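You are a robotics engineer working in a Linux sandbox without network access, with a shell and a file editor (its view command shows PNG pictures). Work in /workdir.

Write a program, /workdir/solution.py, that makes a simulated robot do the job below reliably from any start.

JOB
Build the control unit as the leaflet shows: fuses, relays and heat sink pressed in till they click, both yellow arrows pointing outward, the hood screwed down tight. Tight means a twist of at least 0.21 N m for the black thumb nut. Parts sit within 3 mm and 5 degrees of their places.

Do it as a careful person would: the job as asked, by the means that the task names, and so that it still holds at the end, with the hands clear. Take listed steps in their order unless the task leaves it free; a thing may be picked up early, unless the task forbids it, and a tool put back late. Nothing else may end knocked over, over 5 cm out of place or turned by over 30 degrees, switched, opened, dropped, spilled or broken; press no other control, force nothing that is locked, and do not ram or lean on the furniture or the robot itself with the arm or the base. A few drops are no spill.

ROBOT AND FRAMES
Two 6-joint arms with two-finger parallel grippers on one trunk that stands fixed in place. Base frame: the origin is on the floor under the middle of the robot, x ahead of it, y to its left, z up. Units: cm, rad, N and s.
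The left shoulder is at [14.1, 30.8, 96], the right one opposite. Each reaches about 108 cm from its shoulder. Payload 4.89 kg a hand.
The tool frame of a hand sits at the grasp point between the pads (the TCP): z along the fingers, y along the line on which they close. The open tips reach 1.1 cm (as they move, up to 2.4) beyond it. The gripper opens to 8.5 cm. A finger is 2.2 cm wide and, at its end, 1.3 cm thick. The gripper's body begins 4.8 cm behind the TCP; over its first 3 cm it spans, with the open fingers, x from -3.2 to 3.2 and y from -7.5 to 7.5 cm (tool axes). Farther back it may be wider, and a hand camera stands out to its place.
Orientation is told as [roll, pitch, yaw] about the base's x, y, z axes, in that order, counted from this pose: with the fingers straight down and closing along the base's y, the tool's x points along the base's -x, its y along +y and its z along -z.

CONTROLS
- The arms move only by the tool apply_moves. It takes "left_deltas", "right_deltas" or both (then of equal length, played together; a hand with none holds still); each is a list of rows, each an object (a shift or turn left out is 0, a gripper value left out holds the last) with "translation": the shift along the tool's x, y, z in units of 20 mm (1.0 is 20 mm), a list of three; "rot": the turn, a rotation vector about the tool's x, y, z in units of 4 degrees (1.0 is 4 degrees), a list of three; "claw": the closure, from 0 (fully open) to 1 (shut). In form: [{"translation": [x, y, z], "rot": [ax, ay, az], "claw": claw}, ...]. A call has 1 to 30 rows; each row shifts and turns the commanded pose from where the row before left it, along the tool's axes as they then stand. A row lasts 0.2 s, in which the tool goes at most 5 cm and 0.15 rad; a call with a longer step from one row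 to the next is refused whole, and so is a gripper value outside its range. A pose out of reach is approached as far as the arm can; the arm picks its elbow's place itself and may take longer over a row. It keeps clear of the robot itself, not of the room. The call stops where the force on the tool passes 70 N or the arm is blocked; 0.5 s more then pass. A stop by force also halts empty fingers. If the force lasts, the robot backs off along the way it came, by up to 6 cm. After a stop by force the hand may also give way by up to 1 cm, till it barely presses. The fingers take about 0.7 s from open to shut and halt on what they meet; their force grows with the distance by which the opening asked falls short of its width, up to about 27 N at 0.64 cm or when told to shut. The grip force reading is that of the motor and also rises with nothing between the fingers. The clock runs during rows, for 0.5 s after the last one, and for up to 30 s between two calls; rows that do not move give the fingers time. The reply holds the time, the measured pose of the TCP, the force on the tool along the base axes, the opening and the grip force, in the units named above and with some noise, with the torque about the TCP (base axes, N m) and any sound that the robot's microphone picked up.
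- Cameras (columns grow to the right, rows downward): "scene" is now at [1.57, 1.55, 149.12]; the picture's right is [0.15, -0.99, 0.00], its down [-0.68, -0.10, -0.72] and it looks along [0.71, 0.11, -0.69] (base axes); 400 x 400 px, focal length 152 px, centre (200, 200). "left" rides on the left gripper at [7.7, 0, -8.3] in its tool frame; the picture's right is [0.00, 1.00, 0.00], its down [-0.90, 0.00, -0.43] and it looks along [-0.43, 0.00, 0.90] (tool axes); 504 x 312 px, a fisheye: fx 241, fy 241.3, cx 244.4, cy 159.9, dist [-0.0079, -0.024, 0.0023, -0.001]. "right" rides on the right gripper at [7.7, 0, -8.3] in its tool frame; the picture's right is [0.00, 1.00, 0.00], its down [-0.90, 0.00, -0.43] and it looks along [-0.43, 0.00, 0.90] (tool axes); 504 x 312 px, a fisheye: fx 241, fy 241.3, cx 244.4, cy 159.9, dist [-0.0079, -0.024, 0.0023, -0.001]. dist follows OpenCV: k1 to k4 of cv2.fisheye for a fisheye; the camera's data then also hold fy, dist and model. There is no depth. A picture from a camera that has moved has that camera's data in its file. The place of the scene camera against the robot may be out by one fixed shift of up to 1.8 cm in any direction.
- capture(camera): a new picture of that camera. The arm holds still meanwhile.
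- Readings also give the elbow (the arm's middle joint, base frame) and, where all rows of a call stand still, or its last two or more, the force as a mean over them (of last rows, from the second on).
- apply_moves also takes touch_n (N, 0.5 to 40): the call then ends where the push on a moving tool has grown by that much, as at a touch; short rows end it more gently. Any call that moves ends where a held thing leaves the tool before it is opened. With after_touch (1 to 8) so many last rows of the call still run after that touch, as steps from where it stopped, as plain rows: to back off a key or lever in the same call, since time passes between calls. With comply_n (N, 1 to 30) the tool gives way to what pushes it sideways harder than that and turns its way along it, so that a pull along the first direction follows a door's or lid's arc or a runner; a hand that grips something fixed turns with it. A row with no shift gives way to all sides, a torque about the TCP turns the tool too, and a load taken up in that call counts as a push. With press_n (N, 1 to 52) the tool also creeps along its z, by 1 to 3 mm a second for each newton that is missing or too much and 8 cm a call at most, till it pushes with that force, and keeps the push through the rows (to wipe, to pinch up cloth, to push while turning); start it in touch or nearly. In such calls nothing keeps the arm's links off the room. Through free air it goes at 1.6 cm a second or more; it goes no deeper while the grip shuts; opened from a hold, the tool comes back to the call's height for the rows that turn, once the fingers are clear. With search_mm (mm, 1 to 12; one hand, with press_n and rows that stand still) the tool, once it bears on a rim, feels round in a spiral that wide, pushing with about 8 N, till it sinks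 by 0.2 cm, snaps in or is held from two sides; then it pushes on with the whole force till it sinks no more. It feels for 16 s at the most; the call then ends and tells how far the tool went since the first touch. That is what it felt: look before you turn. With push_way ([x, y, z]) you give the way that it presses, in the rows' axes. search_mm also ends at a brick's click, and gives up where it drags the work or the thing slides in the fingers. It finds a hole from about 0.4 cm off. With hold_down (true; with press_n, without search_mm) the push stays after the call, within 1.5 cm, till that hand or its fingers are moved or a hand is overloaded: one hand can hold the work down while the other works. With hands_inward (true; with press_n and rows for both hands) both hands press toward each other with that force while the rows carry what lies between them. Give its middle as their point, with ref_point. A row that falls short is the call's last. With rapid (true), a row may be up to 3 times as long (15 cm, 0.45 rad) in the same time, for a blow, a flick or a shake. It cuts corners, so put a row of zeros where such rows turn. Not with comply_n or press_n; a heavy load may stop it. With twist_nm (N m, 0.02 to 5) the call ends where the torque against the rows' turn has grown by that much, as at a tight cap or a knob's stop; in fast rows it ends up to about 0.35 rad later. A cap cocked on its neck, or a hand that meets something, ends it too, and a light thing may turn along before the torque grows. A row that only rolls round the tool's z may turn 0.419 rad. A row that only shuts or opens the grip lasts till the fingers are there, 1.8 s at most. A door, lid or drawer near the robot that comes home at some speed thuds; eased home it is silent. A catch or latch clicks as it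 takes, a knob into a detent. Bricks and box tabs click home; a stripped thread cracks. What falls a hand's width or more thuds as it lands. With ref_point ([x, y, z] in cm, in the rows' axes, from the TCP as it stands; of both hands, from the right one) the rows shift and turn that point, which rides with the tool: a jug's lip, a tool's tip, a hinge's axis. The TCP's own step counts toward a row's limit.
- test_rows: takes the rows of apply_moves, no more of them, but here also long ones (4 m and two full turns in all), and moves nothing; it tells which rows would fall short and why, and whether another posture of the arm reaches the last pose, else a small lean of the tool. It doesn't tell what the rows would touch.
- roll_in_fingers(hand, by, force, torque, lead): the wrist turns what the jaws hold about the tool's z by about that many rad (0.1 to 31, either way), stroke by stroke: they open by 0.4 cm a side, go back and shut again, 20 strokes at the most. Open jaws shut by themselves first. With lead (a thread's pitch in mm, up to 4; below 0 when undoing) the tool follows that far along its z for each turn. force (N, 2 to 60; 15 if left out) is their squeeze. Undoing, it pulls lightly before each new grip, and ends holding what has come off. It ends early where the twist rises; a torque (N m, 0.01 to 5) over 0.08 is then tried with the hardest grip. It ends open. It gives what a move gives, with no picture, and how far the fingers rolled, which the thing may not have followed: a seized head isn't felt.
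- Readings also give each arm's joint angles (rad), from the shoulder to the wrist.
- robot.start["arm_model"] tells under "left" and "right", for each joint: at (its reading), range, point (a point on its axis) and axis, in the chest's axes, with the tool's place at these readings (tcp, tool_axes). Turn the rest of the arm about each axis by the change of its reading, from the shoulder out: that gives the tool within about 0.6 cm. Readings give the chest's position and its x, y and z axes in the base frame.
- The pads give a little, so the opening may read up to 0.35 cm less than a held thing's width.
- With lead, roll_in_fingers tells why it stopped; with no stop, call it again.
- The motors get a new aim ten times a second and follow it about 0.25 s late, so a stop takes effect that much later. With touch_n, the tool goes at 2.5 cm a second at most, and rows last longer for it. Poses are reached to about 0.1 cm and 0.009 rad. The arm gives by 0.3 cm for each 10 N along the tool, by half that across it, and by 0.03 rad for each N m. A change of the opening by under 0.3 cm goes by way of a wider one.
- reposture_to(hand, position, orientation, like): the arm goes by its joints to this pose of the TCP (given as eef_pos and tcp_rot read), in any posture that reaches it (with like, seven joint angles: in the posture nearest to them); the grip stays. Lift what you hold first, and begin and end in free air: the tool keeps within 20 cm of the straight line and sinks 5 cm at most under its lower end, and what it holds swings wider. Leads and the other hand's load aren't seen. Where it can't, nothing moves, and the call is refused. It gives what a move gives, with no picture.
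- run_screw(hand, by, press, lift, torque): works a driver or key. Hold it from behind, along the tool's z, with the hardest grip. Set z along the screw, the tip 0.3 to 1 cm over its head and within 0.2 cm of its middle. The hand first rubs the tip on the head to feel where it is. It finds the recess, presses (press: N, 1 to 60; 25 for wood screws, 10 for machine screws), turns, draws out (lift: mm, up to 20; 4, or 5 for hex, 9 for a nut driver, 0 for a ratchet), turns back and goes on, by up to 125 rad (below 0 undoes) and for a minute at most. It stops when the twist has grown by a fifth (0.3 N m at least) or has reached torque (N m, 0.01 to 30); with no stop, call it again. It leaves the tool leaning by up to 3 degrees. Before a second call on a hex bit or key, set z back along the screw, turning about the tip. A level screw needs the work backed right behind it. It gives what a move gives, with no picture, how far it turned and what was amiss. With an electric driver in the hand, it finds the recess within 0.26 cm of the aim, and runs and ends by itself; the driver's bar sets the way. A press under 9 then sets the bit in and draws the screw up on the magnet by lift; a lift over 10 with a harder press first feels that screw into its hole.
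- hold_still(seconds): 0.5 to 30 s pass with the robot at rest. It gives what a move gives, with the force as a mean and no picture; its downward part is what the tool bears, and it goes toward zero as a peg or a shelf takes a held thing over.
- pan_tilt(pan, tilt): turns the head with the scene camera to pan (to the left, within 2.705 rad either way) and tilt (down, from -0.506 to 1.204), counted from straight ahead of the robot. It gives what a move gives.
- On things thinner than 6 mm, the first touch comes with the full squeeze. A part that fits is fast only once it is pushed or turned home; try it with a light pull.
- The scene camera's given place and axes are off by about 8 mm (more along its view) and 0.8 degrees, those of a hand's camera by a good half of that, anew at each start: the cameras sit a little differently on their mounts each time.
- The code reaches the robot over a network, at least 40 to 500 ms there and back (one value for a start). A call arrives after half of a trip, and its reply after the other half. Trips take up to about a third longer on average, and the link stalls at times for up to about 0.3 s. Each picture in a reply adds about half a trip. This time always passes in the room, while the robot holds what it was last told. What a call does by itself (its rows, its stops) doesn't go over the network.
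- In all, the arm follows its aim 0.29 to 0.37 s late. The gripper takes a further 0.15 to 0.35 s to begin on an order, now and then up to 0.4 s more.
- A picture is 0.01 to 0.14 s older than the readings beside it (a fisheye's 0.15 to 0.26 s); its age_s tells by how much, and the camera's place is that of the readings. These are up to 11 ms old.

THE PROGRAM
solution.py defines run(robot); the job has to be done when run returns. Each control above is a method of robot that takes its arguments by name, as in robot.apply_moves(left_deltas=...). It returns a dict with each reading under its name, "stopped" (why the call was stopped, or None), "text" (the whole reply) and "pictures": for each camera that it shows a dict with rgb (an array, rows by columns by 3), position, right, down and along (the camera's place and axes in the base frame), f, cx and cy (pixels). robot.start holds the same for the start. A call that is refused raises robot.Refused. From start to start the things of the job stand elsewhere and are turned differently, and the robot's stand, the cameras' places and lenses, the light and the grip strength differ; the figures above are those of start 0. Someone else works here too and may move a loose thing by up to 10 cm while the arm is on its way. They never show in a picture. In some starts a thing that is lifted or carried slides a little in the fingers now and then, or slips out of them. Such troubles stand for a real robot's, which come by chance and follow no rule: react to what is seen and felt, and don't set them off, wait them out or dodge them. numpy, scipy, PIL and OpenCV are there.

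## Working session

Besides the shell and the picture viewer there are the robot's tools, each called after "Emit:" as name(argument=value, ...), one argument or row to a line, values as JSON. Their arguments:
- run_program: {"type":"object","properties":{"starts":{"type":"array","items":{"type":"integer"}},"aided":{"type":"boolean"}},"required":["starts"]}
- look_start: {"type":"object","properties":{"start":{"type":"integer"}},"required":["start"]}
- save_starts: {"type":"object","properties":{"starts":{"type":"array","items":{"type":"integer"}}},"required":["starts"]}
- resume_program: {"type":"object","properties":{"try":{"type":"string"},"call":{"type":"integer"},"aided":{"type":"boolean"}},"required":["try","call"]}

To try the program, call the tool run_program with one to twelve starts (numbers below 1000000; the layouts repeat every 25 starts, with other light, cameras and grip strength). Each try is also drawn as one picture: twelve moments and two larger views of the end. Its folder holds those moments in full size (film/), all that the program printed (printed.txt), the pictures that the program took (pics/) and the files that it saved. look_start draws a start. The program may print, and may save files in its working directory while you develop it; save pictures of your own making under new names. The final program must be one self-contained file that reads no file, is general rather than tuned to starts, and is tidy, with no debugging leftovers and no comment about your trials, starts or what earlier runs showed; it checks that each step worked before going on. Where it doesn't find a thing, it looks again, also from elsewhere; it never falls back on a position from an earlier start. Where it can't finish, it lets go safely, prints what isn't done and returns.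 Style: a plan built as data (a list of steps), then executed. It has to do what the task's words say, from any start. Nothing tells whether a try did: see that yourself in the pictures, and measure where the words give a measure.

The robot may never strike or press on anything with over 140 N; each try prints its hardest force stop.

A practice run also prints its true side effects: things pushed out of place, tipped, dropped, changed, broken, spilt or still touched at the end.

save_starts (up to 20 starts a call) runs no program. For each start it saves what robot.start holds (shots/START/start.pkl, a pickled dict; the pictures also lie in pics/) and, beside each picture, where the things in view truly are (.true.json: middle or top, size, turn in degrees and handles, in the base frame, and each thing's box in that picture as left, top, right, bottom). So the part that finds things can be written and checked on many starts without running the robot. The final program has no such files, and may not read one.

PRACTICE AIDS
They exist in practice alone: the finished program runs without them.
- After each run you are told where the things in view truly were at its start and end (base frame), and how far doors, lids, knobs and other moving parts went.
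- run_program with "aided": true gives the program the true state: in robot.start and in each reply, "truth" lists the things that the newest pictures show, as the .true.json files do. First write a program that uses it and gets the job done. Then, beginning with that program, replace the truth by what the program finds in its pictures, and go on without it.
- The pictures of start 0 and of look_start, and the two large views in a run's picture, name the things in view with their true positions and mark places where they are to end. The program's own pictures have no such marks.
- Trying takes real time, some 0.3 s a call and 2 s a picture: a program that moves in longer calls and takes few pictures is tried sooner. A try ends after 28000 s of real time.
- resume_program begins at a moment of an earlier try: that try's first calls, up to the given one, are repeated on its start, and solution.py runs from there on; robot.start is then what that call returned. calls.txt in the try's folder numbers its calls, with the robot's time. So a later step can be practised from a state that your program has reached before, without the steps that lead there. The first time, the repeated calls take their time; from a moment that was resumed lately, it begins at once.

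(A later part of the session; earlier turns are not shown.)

```bash
cd /workdir && cat src/f_scene.py
```

```text
# ---------------------------------------------------------------- what lies where

BENCH_HEIGHT = 74.0          # a first guess; the calibration measures it
FUSE_ON_REST = 1.26

# How a thing shows on the mat: its colour, the least and greatest patch of it in cm2, the height of that patch's middle,
# the pixels to the cm that it takes to tell it, and the least edge match. Large things come first.
Sign = collections.namedtuple("Sign", "colour least most height scale match")

SIGNS = {
    "chassis": Sign("grey", 120, 420, 0.6, 3.5, 0.33),
    "hood": Sign("smoke", 110, 520, 4.0, 3.5, 0.28),
    "board": Sign("green", 50, 200, 0.2, 3.5, 0.33),
    "rest": Sign("grey", 30, 90, 0.2, 3.5, 0.33),
    "inlet": Sign("blue", 4, 30, 1.9, 4.0, 0.38),
    "relay": Sign("orange", 2.5, 17, 1.4, 4.0, 0.38),
    "fan": Sign("black", 4, 40, 2.7, 4.5, 0.42),
    "nut": Sign("black", 2.5, 12, 1.3, 4.0, 0.42),
    "fuse": Sign("white", 1.0, 5.5, 0.9, 7.5, 0.29),
    "sink": Sign("metal", 2.5, 18, 1.8, 8.8, 0.42),
    "spacer": Sign("white", 0.25, 3.2, 1.0, 6.0, 0.28),
}
LARGE = ("chassis", "hood", "board", "rest")
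STRAY_MATCH = 0.27           # the least edge match for a part that may lie anyhow
PROPS = (0, 0.4, 1.1, 1.8)   # heights above a surface at which a part that is propped up is sought


def tint_of(image):
    """How much greener than red, and than blue, each pixel is (logarithms)."""
    logs = np.log(image + 8)
    return logs[..., 1:2] - logs[..., [0, 2]]


def patches(mask, close=3):
    closed = cv2.morphologyEx(mask.astype(np.uint8), cv2.MORPH_CLOSE, np.ones((close, close)))
    count, labels, stats, middles = cv2.connectedComponentsWithStats(closed)
    return [(stats[i, cv2.CC_STAT_AREA], middles[i], labels, i) for i in range(1, count) if stats[i, cv2.CC_STAT_AREA] > 3]


def rectangle_of(points, z):
    """The frame (x along it, y away from the robot) and the size of the least rectangle round these points."""
    middle, size, angle = cv2.minAreaRect(points[:, :2].astype(np.float32))
    yaw = np.radians(angle) + (np.pi / 2 if size[0] < size[1] else 0)
    return flat(*middle, z, yaw if unit(yaw + np.pi / 2) @ middle > 0 else yaw + np.pi), np.sort(size)[::-1]


def find_bench(picture):
    """The green mat as the scene camera shows it, or None."""
    image = cv2.GaussianBlur(np.asarray(picture["rgb"], np.float32), (0, 0), 1.0)
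    rows, columns = np.indices(image.shape[:2])
    camera = camera_frame(picture)
    rays = np.dstack([columns - picture["cx"], rows - picture["cy"], np.full(rows.shape, picture["f"])]) @ camera[:3, :3].T
    ground = camera[:2, 3] + rays[..., :2] * (BENCH_HEIGHT - camera[2, 3]) / np.minimum(rays[..., 2:], -0.1)
    near = (np.linalg.norm(ground, axis=2) < 160) & (image[..., 1] > 50)
    tint = tint_of(image)
    tint -= np.median(tint[near], 0)
    green = near & (tint @ (1, 0.7) > 0.12) & (tint[..., 0] > 0.05) & (tint[..., 1] > -0.01)
    if green.sum() < 800:
        return None
    mat = near & (np.linalg.norm(tint - np.median(tint[green], 0), axis=2) < 0.075)
    pieces = patches(cv2.morphologyEx(mat.astype(np.uint8), cv2.MORPH_OPEN, np.ones((3, 3))), 1)
    largest = max([area for area, *_ in pieces], default=0)
    if largest < 500:
        return None
    return rectangle_of(ground[np.isin(pieces[0][2], [i for area, _, _, i in pieces if area > 0.08 * largest])], BENCH_HEIGHT)


def silhouette(view, thing, grow=0):
    points = thing.shape.edges(put(inv(thing.pose), view.camera[:3, 3]))[0]
    mask = np.zeros(view.image.shape[:2], np.uint8)
    cv2.fillConvexPoly(mask, cv2.convexHull(np.round(view.project(put(thing.pose, points))).astype(np.int32)), 1)
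    return cv2.dilate(mask, np.ones((2 * grow + 1, 2 * grow + 1))) > 0


def arrow_way(view, thing):
    """Above zero where the yellow arrow on top points along the thing's x, below zero where against it, else 0."""
    x, y = np.meshgrid(np.linspace(-1, 1, 41) * thing.shape.extent[0], np.linspace(-1.2, 1.2, 25))
    points = put(thing.pose, np.stack([x, y, np.full(x.shape, thing.shape.extent[2])], -1))
    colour = np.log(sample(view.image, view.project(points)) + 8)
    warmth = colour[..., 0] - colour[..., 2]
    yellow = warmth > (np.percentile(warmth, 97) + max(np.percentile(warmth, 30), 0)) / 2
    if np.percentile(warmth, 97) < 0.4 or view.hidden(points[yellow], ()).any():
        return 0
    off = x[yellow] - x[yellow].mean()
    skew = (off ** 3).mean() / (off ** 2).mean() ** 1.5
    return skew if abs(skew) > 0.15 else 0


class Scene:
    """The bench and the things on it, as far as the pictures have shown them."""

    def __init__(self, bench, size):
        self.bench, self.size = bench, size
        self.level = BENCH_HEIGHT
        self.things = []
        self.last_seen = {}           # for each kind, where one was lost from sight

    def all(self, kind):
        return [thing for thing in self.things if thing.kind == kind]

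    def loose(self, kind):
        return [thing for thing in self.all(kind) if not thing.fitted]

    def lacks(self, kind):
        if ALLSPOTS and SPY.tag == "search": return True  #D
        return len(self.all(kind)) < STOCK[kind]

    def surest(self, kind):
        """The loose things of this kind, less the doubtful ones where there are too many."""
        spare = max(0, len(self.all(kind)) - STOCK[kind])
        return sorted(self.loose(kind), key=lambda thing: thing.evidence)[spare:]

    def forget(self, thing):
        self.things.remove(thing)
        self.last_seen[thing.kind] = thing.place

    def near(self, thing, distance=25):
        return [other for other in self.things if other is not thing and np.linalg.norm(other.place - thing.place) < distance]

    def inside_bench(self, points):
        """How far these points lie inside the mat's edges."""
        return (self.size / 2 - np.abs(put(inv(self.bench), points)[..., :2])).min(-1)

    def before_wall(self, points):
        """How far these points lie short of the back of the bench."""
        return self.size[1] / 2 - 4 - put(inv(self.bench), points)[..., 1]

    def clearance(self, balls, ignore=()):
        """The least gap between these balls and any thing or the wall; the mat itself is left to the caller."""
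        middles, radii = balls[:, :3], balls[:, 3]
        gap = (self.before_wall(middles) - radii).min()
        for thing in self.things:
            if thing not in ignore:
                local = put(inv(thing.pose), middles)
                close = np.linalg.norm(np.maximum(np.abs(local) - thing.shape.extent, 0), axis=1) - radii < min(gap, 4)
                if close.any():
                    gap = min(gap, (thing.shape.distance(local[close]) - radii[close]).min())
        return min(gap, 4)

    def spots(self, covers):
        """Points spread over the mat, but for those under things of these kinds."""
        lines = [np.linspace(2 - half, half - 2, int(half / 2)) for half in self.size / 2]
        points = put(self.bench, [(x, y, 0) for x, y in itertools.product(*lines)])
        covering = [thing for thing in self.things if thing.kind in covers]
        return np.array([(*point[:2], self.deck(point) + 1) for point in points if not any(thing.covers(point) for thing in covering)])

    def deck(self, point, margin=0.0):
        """The height at which something that falls at this point comes to rest."""
        return max([self.level] + [thing.place[2] + DECKS[thing.kind] for thing in self.things
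                                   if thing.kind in DECKS and thing.covers(point, margin)])

    def decks(self, point):
        return {self.deck(point, -1.5), self.deck(point, 1.5)}

    def shown(self, points, view, distance):
        """Which of these points the picture shows well, from no farther than this."""
        uv = view.project(points)
        return ((np.linalg.norm(points - view.camera[:3, 3], axis=1) < distance) & (np.abs(uv - view.centre) < (190, 135)).all(1)
                & ~view.hidden(points, self.things, 1.0))

    def set_level(self, level):
        for thing in self.things:
            thing.pose, thing.detail = raised(thing.pose, level - self.level), 0
        self.level = level

    def colours(self, view):
        """Masks of the colours that matter, judged against the mat in the same picture."""
        if view.colours is None:
            grid = view.grid(3)
            ground = view.on_level(grid, self.level)
            clear = view.inside(grid) & (view.focus[0] / np.linalg.norm(ground - view.camera[:3, 3], axis=2) > 3.2)
            clear &= ~view.hidden(ground.reshape(-1, 3), (), 0.3).reshape(clear.shape)
            inward = self.inside_bench(ground)
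            within, around = view.enlarge(clear & (inward > 0.5)), view.enlarge(clear & (inward > -3))
            tint, light = tint_of(view.image), np.log(view.image + 8).mean(2)
            greenness = tint @ (1, 0.7)
            mat = within & (greenness > 0.1) & (greenness < 0.5) & (view.image[..., 1] > 60)
            if mat.sum() < 500:
                view.colours = collections.defaultdict(lambda: np.zeros_like(mat))
                return view.colours
            usual = np.median(tint[mat & (greenness >= np.median(greenness[mat]))], 0)
            for _ in range(3):
                mat = view.enlarge(clear & (inward > -8)) & (np.linalg.norm(tint - usual, axis=2) < 0.06) & (view.image[..., 1] > 50)
                usual = np.median(tint[mat], 0)
            red, blue = np.moveaxis(usual - tint, 2, 0)
            share = mat.astype(np.float32)
            light -= ((cv2.GaussianBlur(light * share, (0, 0), 10) + 1e-3 * np.median(light[mat]))
                      / (cv2.GaussianBlur(share, (0, 0), 10) + 1e-3))
            grey = (red > 0.075) & (red < 0.26) & (blue > -0.12) & (blue < 0.22)
            yellow = (red > 0.12) & (red < 0.42) & (blue < -0.3)
            view.colours = {
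                "seen": around,
                "mat": mat & (np.abs(light) < 0.3),
                "grey": within & (grey | yellow),
                "metal": within & (red > -0.05) & (red < 0.26) & ((red > 0.05) | (light < -0.2)),
                "white": around & (grey & (light > 0.07) | (view.image.min(2) > 235)),
                "black": around & ((light < -0.55) & (red > -0.07) | (light < -0.35) & (red > 0.075)) & (np.abs(blue) < 0.3),
                "smoke": around & (np.abs(red) < 0.075) & (blue > 0.05) & (blue < 0.22),
                "green": around & (red < -0.1) & (blue < -0.02),
                "blue": around & (blue > 0.33),
                "orange": around & (red > 0.4) & (blue < -0.25),
                "warm": (red > 0.12) & (blue < -0.2),
            }
        return view.colours

    def measure_bench(self, views):
        """Sets the mat's near edge and its ends by the hand cameras' pictures."""
        ground = [view.on_level(np.argwhere(cv2.erode(self.colours(view)["mat"].astype(np.uint8), np.ones((5, 5))))[::7, ::-1], self.level)
                  for view in views]
        ground = put(inv(self.bench), np.vstack(ground))
        if len(ground) > 1000:
            low, high = np.percentile(ground[:, :2], (0.02, 99.98), axis=0)
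            high[1] = self.size[1] / 2
            self.bench, self.size = self.bench @ flat(*(low + high) / 2, 0), high - low + (1, 0)
        for view in views:
            view.colours = None

    def find_leaflet(self, views):
        """Seeks the leaflet's outline all along the back of the bench."""
        shape, (length, depth) = SHAPES["leaflet"], self.size / 2
        places = itertools.product(np.arange(24 - length, length - 20, 7), depth - np.array([16, 23, 30]))
        poses = [self.bench @ flat(x, y, 0, angle) for x, y in places for angle in np.arange(-0.15, 0.16, 0.025)]
        pose = refine(shape, scan(shape, poses, views, 3.5)[0], views, (1, 1, 0, 0, 0, 0.05))
        if match(shape, pose, views) > 0.35:
            self.things.append(Thing("leaflet", pose))

    def locate(self, thing, views, reach, swing, others, grain=1):
        """The best matching of the poses within this reach and this turn of the known one."""
        step = 1.5 * grain / (max(view.scale(thing.place) for view in views) * np.hypot(*thing.shape.extent[:2]))
        count = int(np.ceil(min(swing, thing.period / 2) / step))
        return scan(thing.shape, turned(thing.pose, np.arange(-count, count + 1) * step), views, reach, others, grain)[0]

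    def track(self, thing, views, reach, swing=0.0, others=None):
        """The pose near the known one that fits these pictures best, and how well."""
        others = self.near(thing) if others is None else others
        pose = self.locate(thing, views, reach, swing, others)
        pose = refine(thing.shape, pose, views, (0.3, 0.3, 0, 0, 0, 0.05 if thing.period else 0), others)
        if thing.kind in ARROWED and thing.lie == UPRIGHT and views[0].scale(thing.place) > 9 and arrow_way(views[0], thing.at(pose)) < 0:
            pose = pose @ flat(0, 0, 0, np.pi)
        return pose, match(thing.shape, pose, views, others)

    def shift_unit(self, change):
        for thing in self.things:
            if thing.fitted:
                thing.pose = change @ thing.pose

    def share_in_view(self, thing, view, others):
        corners = put(thing.pose, thing.shape.points[::max(1, len(thing.shape.points) // 40)])
        return np.mean(view.inside(view.project(corners)) & ~view.hidden(corners, others))

    def resting_height(self, kind, place):
        if kind != "fuse":
            return self.level
        on_rest = any((np.abs(put(inv(rest.pose), place)[:2]) < rest.shape.extent[:2]).all() for rest in self.all("rest"))
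        return self.level + (FUSE_ON_REST if on_rest else 0.5)

    def review(self, thing, view, others):
        """Checks a known thing against a picture: measures it anew, or forgets it where it is gone."""
        scale, sign = view.scale(thing.place), SIGNS[thing.kind]
        if scale < sign.scale or self.share_in_view(thing, view, others) < 0.75:
            return
        pose, quality = self.track(thing, [view], *((0.5, 0.04) if thing.detail > 7 else (1.3, 0.1)), others)
        colours, telling = self.colours(view), scale > min(thing.detail, 8)
        patch = silhouette(view, thing.at(pose)) & colours["seen"]
        bare = (colours["mat"] & patch).sum() > 0.85 * patch.sum() > 0
        if quality > (1 if bare else 0.85) * sign.match:
            thing.evidence = max(thing.evidence, quality)
            if telling:
                thing.pose, thing.detail = pose, scale
        elif telling or bare:
            self.forget(thing)

    def discover(self, kind, view, larger):
        """Tries each patch of the kind's colour that no known thing explains."""
        sign, colours = SIGNS[kind], self.colours(view)
        free, large = colours[sign.colour].copy(), kind in LARGE
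        for thing in larger + self.all(kind):
            if free.any() and (kind, thing.kind) != ("fuse", "rest"):
                free &= ~silhouette(view, thing, 3)
        for area, middle, labels, index in patches(free, 7 if large else 3):
            place = view.on_level(middle, self.level + sign.height)
            scale = view.scale(place)
            if scale < sign.scale or not sign.least < area / scale ** 2 < sign.most:
                continue
            thing = Thing(kind, flat(*place[:2], self.resting_height(kind, place)))
            if large:
                outline = rectangle_of(view.on_level(np.argwhere(labels == index)[:, ::-1], place[2]), self.level)[0]
                starts = turned(outline, np.arange(0, thing.period, np.pi) + (np.pi / 2 if kind == "rest" else 0))
                tries = [self.track(thing.at(start), [view], 3.0, 0.25, larger) for start in starts]
            else:
                tries = [self.track(thing, [view], 0.4 + 0.3 * sign.height, np.pi, larger)]
            thing.pose, thing.evidence = max(tries, key=lambda result: result[1])
            patch, thing.detail = silhouette(view, thing, 1), scale
            inner = ((labels == index) & patch).sum()
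            filled = inner > 0.65 * area and inner > (0.2 if sign.colour in ("white", "metal") else 0.35) * patch.sum()
            if thing.evidence > sign.match and filled and (kind not in ARROWED or (colours["warm"] & patch).any()):
                self.add(thing, larger)

    def add(self, thing, larger):
        """Enters a new thing, unless a better known one of the same or a larger kind stands there."""
        for other in self.things[:]:
            if (thing.kind, other.kind) != ("fuse", "rest") and not other.fitted and (other.covers(thing.place) or thing.covers(other.place)):
                if other in larger or other.kind == thing.kind:
                    return
                self.things.remove(other)
        self.things.append(thing)

    def notice(self, views, kinds=SIGNS):
        """Brings the list of things up to date with these pictures."""
        larger = [thing for thing in self.things if thing.fitted or thing.kind not in SIGNS]
        for kind in kinds:
            for view in views:
                for thing in self.loose(kind):
                    self.review(thing, view, larger)
                if kind not in LARGE or not self.all(kind):
                    self.discover(kind, view, larger)
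            larger += self.loose(kind)

    # ------------------------------------------------------------ parts that have gone astray

    def wipe_known(self, view):
        """Takes the edges of the known things out of the view."""
        known, opaque = np.zeros_like(view.directions), [thing for thing in self.things if thing.kind != "hood"]
        for thing in self.things:
            _, uv, normals = visible_edges(thing.shape, thing.pose, view, [other for other in opaque if other is not thing])
            for pixel, direction in zip(np.round(uv).astype(int).tolist(), doubled(normals).tolist()):
                cv2.circle(known, pixel, 2, direction, -1)
        wiped = (known * view.directions).sum(2) > 0.4 * np.linalg.norm(view.directions, axis=2)
        for leaflet in self.all("leaflet"):
            wiped |= silhouette(view, leaflet)
        view.directions[wiped], view.wiped = 0, np.float32(wiped)
        return view

    def borne(self, thing):
        """Whether the thing rests on something without being inside it."""
        points = put(thing.pose, thing.shape.points)
        gap = min(self.clearance(np.c_[points, np.zeros(len(points))]), points[:, 2].min() - self.level)
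        balls = np.c_[put(thing.pose, thing.shape.balls[:, :3]), thing.shape.balls[:, 3]]
        return gap > -0.35 and min(gap, self.clearance(balls)) < 0.3

    def guesses(self, kind, views, place, reach, lift, others):
        """For each way in which such a part can lie, the poses near place that fit the pictures best. With a lift it may be propped up."""
        for lie in [UPRIGHT] + TOPPLED.get(kind, []):
            rough = Thing(kind, flat(*place[:2], place[2] + lift - shape_of(kind, lie).bottom), lie)
            rough.pose = self.locate(rough, views, reach, np.pi, others, 2.5)
            if match(rough.shape, rough.pose, views, others) < 0.08:
                continue
            squat = np.ptp(rough.shape.extent[:2]) < 0.5
            for pose in turned(rough.pose, np.arange(0, rough.period or 1, QUARTER if squat else np.pi)):
                thing = rough.at(self.track(rough.at(pose), views, 0.2, 0.12, others)[0])
                for _ in range(2 if lift else 0):
                    thing.pose = refine(thing.shape, thing.pose, views, (0.3, 0.3, 0.3, 0.15 * (kind != "fuse"), 0.15, 0.1), others)
                thing.evidence, thing.detail = conviction(thing.shape, thing.pose, views, others), views[0].scale(thing.place)
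                if thing.evidence > 0.6 * STRAY_MATCH and self.borne(thing):
                    yield thing

    def best_guess(self, kind, views, place, reach, propped):
        """The part that these pictures show near place, if any is at all likely."""
        size = SHAPES[kind].extent.max()
        others = [thing for thing in self.things if thing.covers(place, size + 3)]
        lifts = PROPS if propped and any(thing.covers(place, size) for thing in others) else (0,)
        found = {thing: thing.evidence + match(thing.shape, thing.pose, views, others) - (0.08 if lift else 0)
                 for z, lift in itertools.product(self.decks(place), lifts)
                 for thing in self.guesses(kind, views, np.r_[place[:2], z], reach, lift, others)}
        return max(found, key=found.get, default=None)

    def hinted(self, kind, view, place):
        """Whether the picture shows unknown edges and this kind's colour around the place."""
        sign, size = SIGNS[kind], SHAPES[kind].extent.max()
        scale, uv = view.scale(place), view.project(place + (0, 0, 0.5))
        (left, top), (right, bottom) = np.maximum(uv + np.c_[[-1, 1]] * scale * (1.5 + size / 2), 0).astype(int)
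        window = np.s_[top:bottom, left:right]
        return (scale > 7 and view.inside(uv) and view.edges[window].sum() > 3 * size * scale
                and self.colours(view)[sign.colour][window].sum() > 0.5 * sign.least * scale ** 2)

    def ledges(self, point, reach):
        """Places on and beside the large things all round this point, where a fallen part could lie."""
        points = [point + (x, y, 0) for x, y in itertools.product(np.arange(-reach, reach + 1, 3), repeat=2)]
        return [np.r_[point[:2], self.deck(point, 1)] for point in points if self.deck(point, 2) > self.level]

    def blots(self, kind, view):
        """Places where the picture shows a patch of this kind's colour and size that no known thing explains."""
        sign, places = SIGNS[kind], []
        free = self.colours(view)[sign.colour].copy()
        for thing in self.things:
            if thing.kind not in DECKS:
                free &= ~silhouette(view, thing, 2)
        for area, middle, _, _ in patches(free):
            for deck in {self.level} | {thing.place[2] + DECKS[thing.kind] for thing in self.things if thing.kind in DECKS}:
                place = view.on_level(middle, deck + sign.height) - (0, 0, sign.height)
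                if deck in self.decks(place) and sign.least < area / view.scale(place) ** 2 < 1.5 * sign.most:
                    places.append(place)
        return places

    def strays(self, kind, views, places, reach, propped):
        """What may be an unknown part of this kind at these places; the likeliest first."""
        tried = []
        for place in places:
            if all(np.linalg.norm((place - other)[:2]) > 0.7 for other in tried):
                if sum(self.hinted(kind, view, place) for view in views) > len(views) / 2.5:
                    tried.append(place)
        found = (self.best_guess(kind, views, place, reach, propped) for place in tried)
        return sorted(filter(None, found), key=lambda thing: -thing.evidence)
```

```bash
cd /workdir && cat src/e_arm.py src/g_plan.py src/h_pilot.py
```

```text
# ---------------------------------------------------------------- the arms

class Trouble(Exception):
    """Something did not go as planned."""


class Hopeless(Trouble):
    """A trouble that another attempt would not mend."""


GRAIN = np.array([0.1] * 3 + [np.radians(0.5)] * 3)        # the arm follows its aim in steps of this size


class Arm:
    """One arm: its reach, its moves and its camera."""

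    def __init__(self, robot, side):
        self.robot, self.side = robot, side
        model = robot.start["arm_model"][side]
        joints = np.array(model["point"]) + robot.start["chest position"]
        axes = np.array(model["axis"])
        tcp = np.array(model["tcp"]) + robot.start["chest position"]
        self.shoulder = joints[0]
        self.span = sum(np.linalg.norm(np.cross(joints[b] - joints[a], axes[1])) for a, b in ((1, 3), (3, 4)))
        self.sidestep = (joints[5] - joints[0]) @ axes[1]
        self.wrist_link = abs((joints[6] - joints[5]) @ axes[5])
        self.hand_length = abs((tcp - joints[5]) @ axes[6])
        self.lens = np.eye(4)             # the camera's true place against its given one
        self.calibrated = False
        self.bias = np.zeros(6)           # from the readings to the pose that the pictures give
        self.sounds = ""
        self.load = None                  # the thing in the fingers,
        self.hold, self.width = None, 0   # its pose in the tool frame and its width between the pads
        self.note(robot.start)

    def note(self, reply):
        self.reply = reply
        axes = Rotation.from_euler("xyz", reply[self.side + "_tcp_rot"]).as_matrix() @ DOWN
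        self.read_pose = frame(reply[self.side + "_eef_pos"], axes)
        self.pose = frame(self.read_pose[:3, 3] + self.bias[:3], turn(self.bias[3:]) @ axes)
        self.opening = reply[self.side + "_gripper_width"]
        self.force = np.array(reply[self.side + "_wrist_force"])
        return self.listen(reply)

    def listen(self, reply):
        self.sounds += " " + str(reply.get("heard") or "")
        return reply

    @property
    def load_pose(self):
        return self.pose @ self.hold

    @property
    def holding(self):
        return self.load is not None and abs(self.opening - self.width) < 0.5

    @property
    def clicked(self):
        return "snap" in self.sounds

    def posture(self, T):
        """The bearing of the arm's plane and the two wrist joints' places for the tool pose T."""
        outer = T[:3, 3] - self.hand_length * T[:3, 2]
        way = outer - self.shoulder
        bearing = np.arctan2(way[1], way[0]) - np.arcsin(np.clip(self.sidestep / np.hypot(way[0], way[1]), -1, 1))
        across = np.r_[unit(bearing + np.pi / 2), 0]
        link = np.cross(T[:3, 2], across)
        return bearing, outer, outer - self.wrist_link * link / np.linalg.norm(link)

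    def roll(self, T):
        _, outer, inner = self.posture(T)
        link = (outer - inner) / self.wrist_link
        return np.arctan2(link @ T[:3, 1], -link @ T[:3, 0])

    def stretch(self, T):
        return np.sqrt(max(np.sum((self.posture(T)[2] - self.shoulder) ** 2) - self.sidestep ** 2, 0))

    def spare_reach(self, T):
        """By how many cm the arm could stretch farther than to T; negative where T is out of reach."""
        stretch = self.stretch(T)
        return min(self.span - stretch, stretch - 22, (2.96 - abs(self.roll(T))) * 30)

    def drawn_in(self, T, least=0.0):
        """T, moved toward the shoulder by at least this much and till it is within reach."""
        inward = np.r_[-unit(self.posture(T)[0]), 0]
        for pull in least + np.arange(60):
            if self.stretch(frame(inward * pull) @ T) < self.span - 0.7:
                break
        return frame(inward * pull) @ T

    def balls(self, T, opening, loaded=False):
        """Balls that stand for the hand, the wrist and what is held, with the tool at T."""
        bearing, outer, inner = self.posture(T)
        housing = inner - np.r_[unit(bearing + np.pi / 2), 0] * self.sidestep
        wrist = [outer + (inner - outer) * f for f in (0, 0.5, 1, 1.25)] + [inner + (housing - inner) * f for f in (0.4, 0.8, 1.25)]
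        parts = [(T, hand_balls(round(opening * 10)))] + ([(T @ self.hold, self.load.shape.balls)] if loaded else [])
        return np.vstack([np.c_[put(pose, balls[:, :3]), balls[:, 3]] for pose, balls in parts] + [np.c_[wrist, [5.0] * len(wrist)]])

    def outward(self, place):
        """The bearing along which the arm reaches out to this place."""
        return self.posture(frame(place, DOWN))[0]

    def between(self, start, goal, step, angle=0.13):
        """Poses along the straight way to goal; the wrist rolls the way round that its range allows."""
        (yaw0, lean0), (yaw1, lean1) = yaw_and_lean(start), yaw_and_lean(goal)
        expected = self.posture(goal)[0] - self.roll(goal) - self.posture(start)[0] + self.roll(start)
        swing = expected + wrap(yaw1 - yaw0 - expected)
        shift = goal[:3, 3] - start[:3, 3]
        count = max(1, int(np.ceil(max(np.linalg.norm(shift) / step, np.hypot(swing, np.linalg.norm(lean1 - lean0)) / angle))))
        return [frame(start[:3, 3] + shift * f, hand_axes(yaw0 + swing * f, lean0 + (lean1 - lean0) * f))
                for f in np.arange(1, count + 1) / count]

    def play(self, rows, **options):
        """Runs rows; tells why they were cut short, or None."""
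        for first in range(0, len(rows), 30):
            reply = self.note(self.robot.apply_moves(**{self.side + "_deltas": rows[first:first + 30]}, **options))
            stop = reply["stopped"] or next((key for key in reply if "reach" in key), None)
            if stop and "left the tool" in stop and self.load:
                raise Trouble("the %s has slipped out" % self.load.kind)
            if stop:
                return stop
        return None

    def move(self, *goals, step=4.0, rest=2, **options):
        rows, last = [], self.pose
        for goal in goals:
            for T in self.between(last, goal, step):
                change = inv(last) @ T
                rows.append({"translation": (change[:3, 3] / 2).tolist(),
                             "rot": (Rotation.from_matrix(change[:3, :3]).as_rotvec(degrees=True) / 4).tolist()})
                last = T
        return self.play(rows + [{} for _ in range(rest)], **options)

    def go(self, *goals, **options):
        """A move that should meet nothing."""
        stop = self.move(*goals, **options)
        if stop:
            raise Trouble(stop)

    def correct(self, pose, goal):
        """Takes pose, which rides with the tool, to goal in whole steps; tells whether it was off."""
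        error = pose_error(pose, goal) / GRAIN
        change = np.trunc(error + 0.35 * np.sign(error)) * GRAIN
        if change.any():
            self.go(frame(pose[:3, 3] + change[:3], turn(change[3:]) @ pose[:3, :3]) @ inv(pose) @ self.pose, step=0.5, rest=3)
        return change.any()

    def grip(self, opening):
        self.play([{"claw": float(np.clip(1 - opening / FULL_OPENING, 0, 1))}, {}, {}])

    def press(self, force):
        """Pushes straight down with this force for a moment."""
        self.play([{} for _ in range(12)], press_n=force, push_way=(-self.pose[2, :3]).tolist())

    def ease_off(self, height):
        """Rises to this height after a push; at first the arm only springs back."""
        for _ in range(3):
            if self.pose[2, 3] < height - 0.12 and not self.clicked:
                self.go(at_height(self.pose, height), step=0.5, rest=3)

    def screw(self, angle):
        """Turns the load along a thread; tells how far the fingers rolled, and why they stopped short, or None."""
        reply = self.note(self.robot.roll_in_fingers(hand=self.side, by=angle, force=15, torque=TWIST, lead=np.copysign(10 * PITCH, angle)))
        return reply.get("fingers rolled", 0.0), reply["stopped"]

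    def look(self):
        view = View(self, self.listen(self.robot.capture(camera=self.side))["pictures"][self.side])
        self.bias += 0.3 * (pose_error(self.read_pose, view.tool) - self.bias)
        self.pose = view.tool
        return view


# ---------------------------------------------------------------- the plan

# A kind of part, the thing that takes it, its pose there, and how it is made fast.
Step = collections.namedtuple("Step", "kind host seat finish")

PLAN = [
    *[Step("spacer", "chassis", flat(*place, PLATE_TOP), "set") for place in STUDS],
    Step("board", "chassis", flat(0, 0, PLATE_TOP + SPACER_HEIGHT), "set"),
    *[Step("fuse", "board", flat(*place, 1.11), "click") for place in FUSE_CLIPS],
    Step("sink", "board", flat(*SINK_SOCKET, BOARD_TOP), "click"),
    *[Step("relay", "board", flat(*place, BOARD_TOP), "click") for place in RELAY_SOCKETS],
    Step("inlet", "chassis", flat(*INLET_POCKET, PLATE_TOP), "set"),
    Step("fan", "chassis", flat(*FAN_POCKET, PLATE_TOP, np.pi), "set"),
    Step("hood", "chassis", flat(0, 0, PLATE_TOP), "set"),
    *[Step("nut", "hood", flat(*place, HOOD_TOP), "screw") for place in PILLARS],
]
STOCK = collections.Counter(["chassis", "rest"] + [step.kind for step in PLAN])

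# The forces tried in turn to bring a part to its seat, how near it must come unless it clicks,
# and the size of the sideways steps that are tried if it sticks at the entry.
Finish = collections.namedtuple("Finish", "pushes home probe")

FINISHES = {
    "set": Finish((7, 9), 0.3, 0.15),
    "click": Finish((9, 14, 19), -np.inf, 0.15),
    "screw": Finish((6, 8), THREAD + 0.2, 0.22),
}
PROBES = [(0, 0), (1, 0), (-1, 0), (0, 0.8), (0, -0.8), (1.3, 0.8), (-1.3, -0.8), (1.3, -0.8), (-1.3, 0.8), (2.2, 0), (-2.2, 0)]
GENTLE = 14                  # N; a part that is not yet guided is pushed no harder
ENDWAYS = (0.25, -0.25, 0.45, -0.45)        # shifts along a fuse whose cap may have come down on an end stop
THUMB_PUSHES = (20, 30)

# Where the fingertips go in the part's frame, its widths along y and x (None: not to be gripped so),
# how far above its seat it is clear of what guides it in, and from which height down it is surely guided.
Handling = collections.namedtuple("Handling", "tips widths entry guided")

HANDLING = {
    "spacer": Handling((0, 0, 0.2), (1.18, None), 2.17, 0.9),
    "board": Handling((-0.6, 0, 0.9), (2.8, None), 0.97, 0.4),
    "fuse": Handling((0, 0, -0.35), (1.0, None), 0.6, 0.25),
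    "sink": Handling((0, 0, 1.0), (2.2, 3.0), 0.46, 0.25),
    "relay": Handling((0, 0, 1.1), (2.1, 2.8), 0.57, 0.3),
    "inlet": Handling((0, 0, 1.5), (5.0, 2.0), 0.93, 0.45),
    "fan": Handling((0, 0, 3.0), (5.0, 1.5), 1.09, 0.55),
    "hood": Handling((0, 0, 6.9), (1.14, None), 1.65, 0.6),
    "nut": Handling((0, 0, 0.55), (2.76, None), 1.41, THREAD + 0.33),
}

# The tool's pose in the part's frame, the width between the pads and how far the fingers lean along the pads.
# A grasp that serves to set a toppled part up also has that part's next lie, and the frame that goes with it.
Grasp = collections.namedtuple("Grasp", "tool width lean next_lie next_frame", defaults=(0, None, None))

LEANS = (0, 0.2, -0.2, 0.35, -0.35, 0.5, -0.5, 0.65, -0.65, 0.78, -0.78)


def handling(kind, lie):
    if lie == UPRIGHT:
        return HANDLING[kind]
    length, width, height = shape_of(kind, lie).extent
    return Handling((0, 0, max(0.15, height - 2.2)), (2 * width, None if lie.tip % QUARTER else 2 * length), None, None)


def headroom(thing):
    """How far the hand must rise from its grasp for the fingertips to pass over the thing."""
    return thing.shape.extent[2] - handling(thing.kind, thing.lie).tips[2] + 0.8


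def symmetries(period):
    return np.arange(0, 2 * np.pi - 0.01, period or np.pi / 12)


def drawback(grasp):
    if grasp.next_lie:
        return abs(abs(grasp.lean) - 1)
    return 3 * slant(grasp.tool) - abs(grasp.lean) + 0.1 * grasp.width


def tool_at(tips, yaw, lean, width):
    """The tool's pose with leaning fingers, the pads' lowest corners staying at the height of tips."""
    corner = np.copysign(1.1, lean)
    return frame(tips, hand_axes(yaw)) @ nudge((corner - 1.3 * lean, 0, 0, 0, -lean, 0)) @ frame((-corner, 0, -fingertip(width)))


@functools.lru_cache(None)
def grasps(kind, lie, cramped):
    """The ways to grip a part, the plainest first. In cramped places the pads may also hold it by their edges."""
    tips, widths = handling(kind, lie)[:2]
    turns = (0, np.pi) if period_of(kind, lie) else symmetries(0)
    rolls = {"fuse": (0, 0.2, -0.2), "hood": (0, 0.2, -0.2, 0.4, -0.4, 0.6, -0.6)}.get(kind, (0,))
    leans = LEANS[3:7] if kind == "fuse" and not cramped else LEANS
    shifts = [(aside, 0, -up) for up in (0, 0.2) for aside in (0, 0.8, -0.8)] if cramped else [(0, 0, 0)]
    bar = frame((0, 0, HANDLE_HEIGHT if kind == "hood" else 0))
    found = [Grasp(bar @ nudge((0, 0, 0, roll, 0, 0)) @ inv(bar) @ tool_at(put(frame(tips, hand_axes(yaw)), shift), yaw, lean, width), width, lean)
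             for side, width in zip((0, QUARTER), widths) if width
             for shift, yaw, roll, lean in itertools.product(shifts, np.add(turns, side), rolls, leans)]
    return sorted(found, key=drawback)


@functools.lru_cache(None)
def rightings(kind, lie):
    """The grasps, from the side of a toppled part's top, that allow to tip it back by up to a quarter turn."""
    tips, (width, _) = handling(kind, lie)[:2]
    next_lie = Lie(lie.spin, lie.tip - QUARTER) if lie.tip > QUARTER else UPRIGHT
    found = []
    for angle, (yaw, share) in itertools.product(symmetries(period_of(kind, lie)), ((0, -0.67), (0, -0.58), (np.pi, 0.5))):
        lean, spin = share * (lie.tip - next_lie.tip), flat(0, 0, 0, angle)
        found.append(Grasp(spin @ tool_at(tips, yaw, lean, width), width, lean, next_lie, spin @ tipped(kind, lie) @ inv(tipped(kind, next_lie))))
    return sorted(found, key=drawback)


# ---------------------------------------------------------------- getting about

HIGH = 112.0        # the TCP's height for moves before the bench is known
MARGIN = 1.8        # kept from all things while travelling


def viewpoint(target, distance, yaw, lean=(0, 0)):
    """The tool pose whose camera looks at target from this far."""
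    camera = frame(rotation=hand_axes(yaw, lean)) @ CAMERA_MOUNT
    return frame(target - camera[:3, 2] * distance - camera[:3, 3], hand_axes(yaw, lean))


class Pilot:
    """Takes one hand at a time over the bench, clear of all that is known to be there."""

    def __init__(self, robot):
        self.robot = robot
        self.arms = [Arm(robot, side) for side in ("left", "right")]
        self.scene = None
        self.busy = None          # the arm that is over the bench

    def gap(self, arm, T):
        balls = arm.balls(T, arm.opening, arm.load is not None)
        return min(self.scene.clearance(balls), (balls[:, 2] - balls[:, 3]).min() - self.scene.level)

    def usable(self, arm, T):
        return arm.spare_reach(T) > 0.7 and self.gap(arm, T) > MARGIN

    def passable(self, arm, start, goal, margin):
        return all(arm.spare_reach(T) > 0.1 and self.gap(arm, T) > margin for T in arm.between(start, goal, 1.5, 0.15))

    def clear_height(self, arm, T):
        """The least height, from that of T up, at which the hand is clear of everything."""
        heights = np.arange(T[2, 3], HIGH + 10, 0.75)
        return next((z for z in heights if self.gap(arm, arm.drawn_in(at_height(T, z))) > MARGIN), HIGH + 10)

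    def route(self, arm, goal, step):
        """A clear way to goal, or None. A load is kept low."""
        start = arm.pose
        first, last = (min(1.0, self.gap(arm, T) - 0.15) for T in (start, goal))
        ends = [at_height(T, min(start[2, 3], goal[2, 3])) if arm.load else T for T in (start, goal)]
        if self.passable(arm, start, goal, MARGIN) and (not arm.load or abs(start[2, 3] - goal[2, 3]) < 2):
            return [goal]
        for pull in (0, 8, 18, 30):
            corners = [ends[0]] + [arm.drawn_in(T, pull) for T in ends if pull] + [ends[1]]
            line = [ends[0]] + [T for leg in zip(corners, corners[1:]) for T in arm.between(*leg, step)]
            heights = [self.clear_height(arm, T) for T in line]
            heights[0], heights[-1] = max(heights[0], start[2, 3]), max(heights[-1], goal[2, 3])
            way = [arm.drawn_in(at_height(T, z)) for T, z in zip(line, maximum_filter1d(heights, 3))] + [goal]
            if all(self.passable(arm, *leg) for leg in zip([start] + way, way, [first] + [0.7] * (len(line) - 1) + [last])):
                return way
        return None

    def travel(self, arm, goal, opening=None):
        if self.busy not in (None, arm):
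            self.park(self.busy)
        self.busy = arm
        if opening:
            arm.grip(opening)
        step = 1.6 if arm.load else 3.0
        way = self.route(arm, goal, step)
        if way is None:
            raise Trouble("there is no clear way for the %s hand" % arm.side)
        induce(self, arm, way, step)  #D
        arm.go(*way, step=1.2 * step, rest=3)

    def park(self, arm):
        """Takes the hand aside, as far as the wall allows."""
        places = np.array([(40, 56, 108), (42, 36, 108)]) * (1, np.sign(arm.shoulder[1]), 1)
        self.busy = arm
        self.travel(arm, frame(places[int(self.scene.before_wall(places[0]) < 20)], hand_axes(0)))
        self.busy = None

    def view_from(self, arm, poses):
        """A picture from the first of these tool poses that the hand can take, or None."""
        for T in itertools.islice((T for T in map(arm.drawn_in, poses) if self.usable(arm, T)), 2):
            try:
                self.travel(arm, T)
                if arm.opening < FULL_OPENING - 0.5:
                    arm.grip(FULL_OPENING)
                return arm.look()
            except Trouble as trouble:  #D
                log("view", trouble); brag("NOVIEW(%s)" % str(trouble)[:30])  #D
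            except Trouble:  #F
                continue  #F
        return None

    def look_at(self, target, distance, swing=0.0, arms=None):
        """A picture of this place from about this far, or None where no hand gets there."""
        def poses(arm):
            return [viewpoint(target, distance + more, arm.outward(target) + swing + aside)
                    for more in (0, 3, 6, 10) for aside in (0, 0.7, -0.7, 1.4, -1.4)]

        def shortfall(arm):
            return max(arm.stretch(poses(arm)[0]) - arm.span, 0)

        hands = [arm for arm in arms or self.arms if arm.calibrated and shortfall(arm) < 14]
        views = (self.view_from(arm, poses(arm)) for arm in sorted(hands, key=lambda arm: shortfall(arm) - 4 * (arm is self.busy)))
        return next(filter(None, views), None)
```

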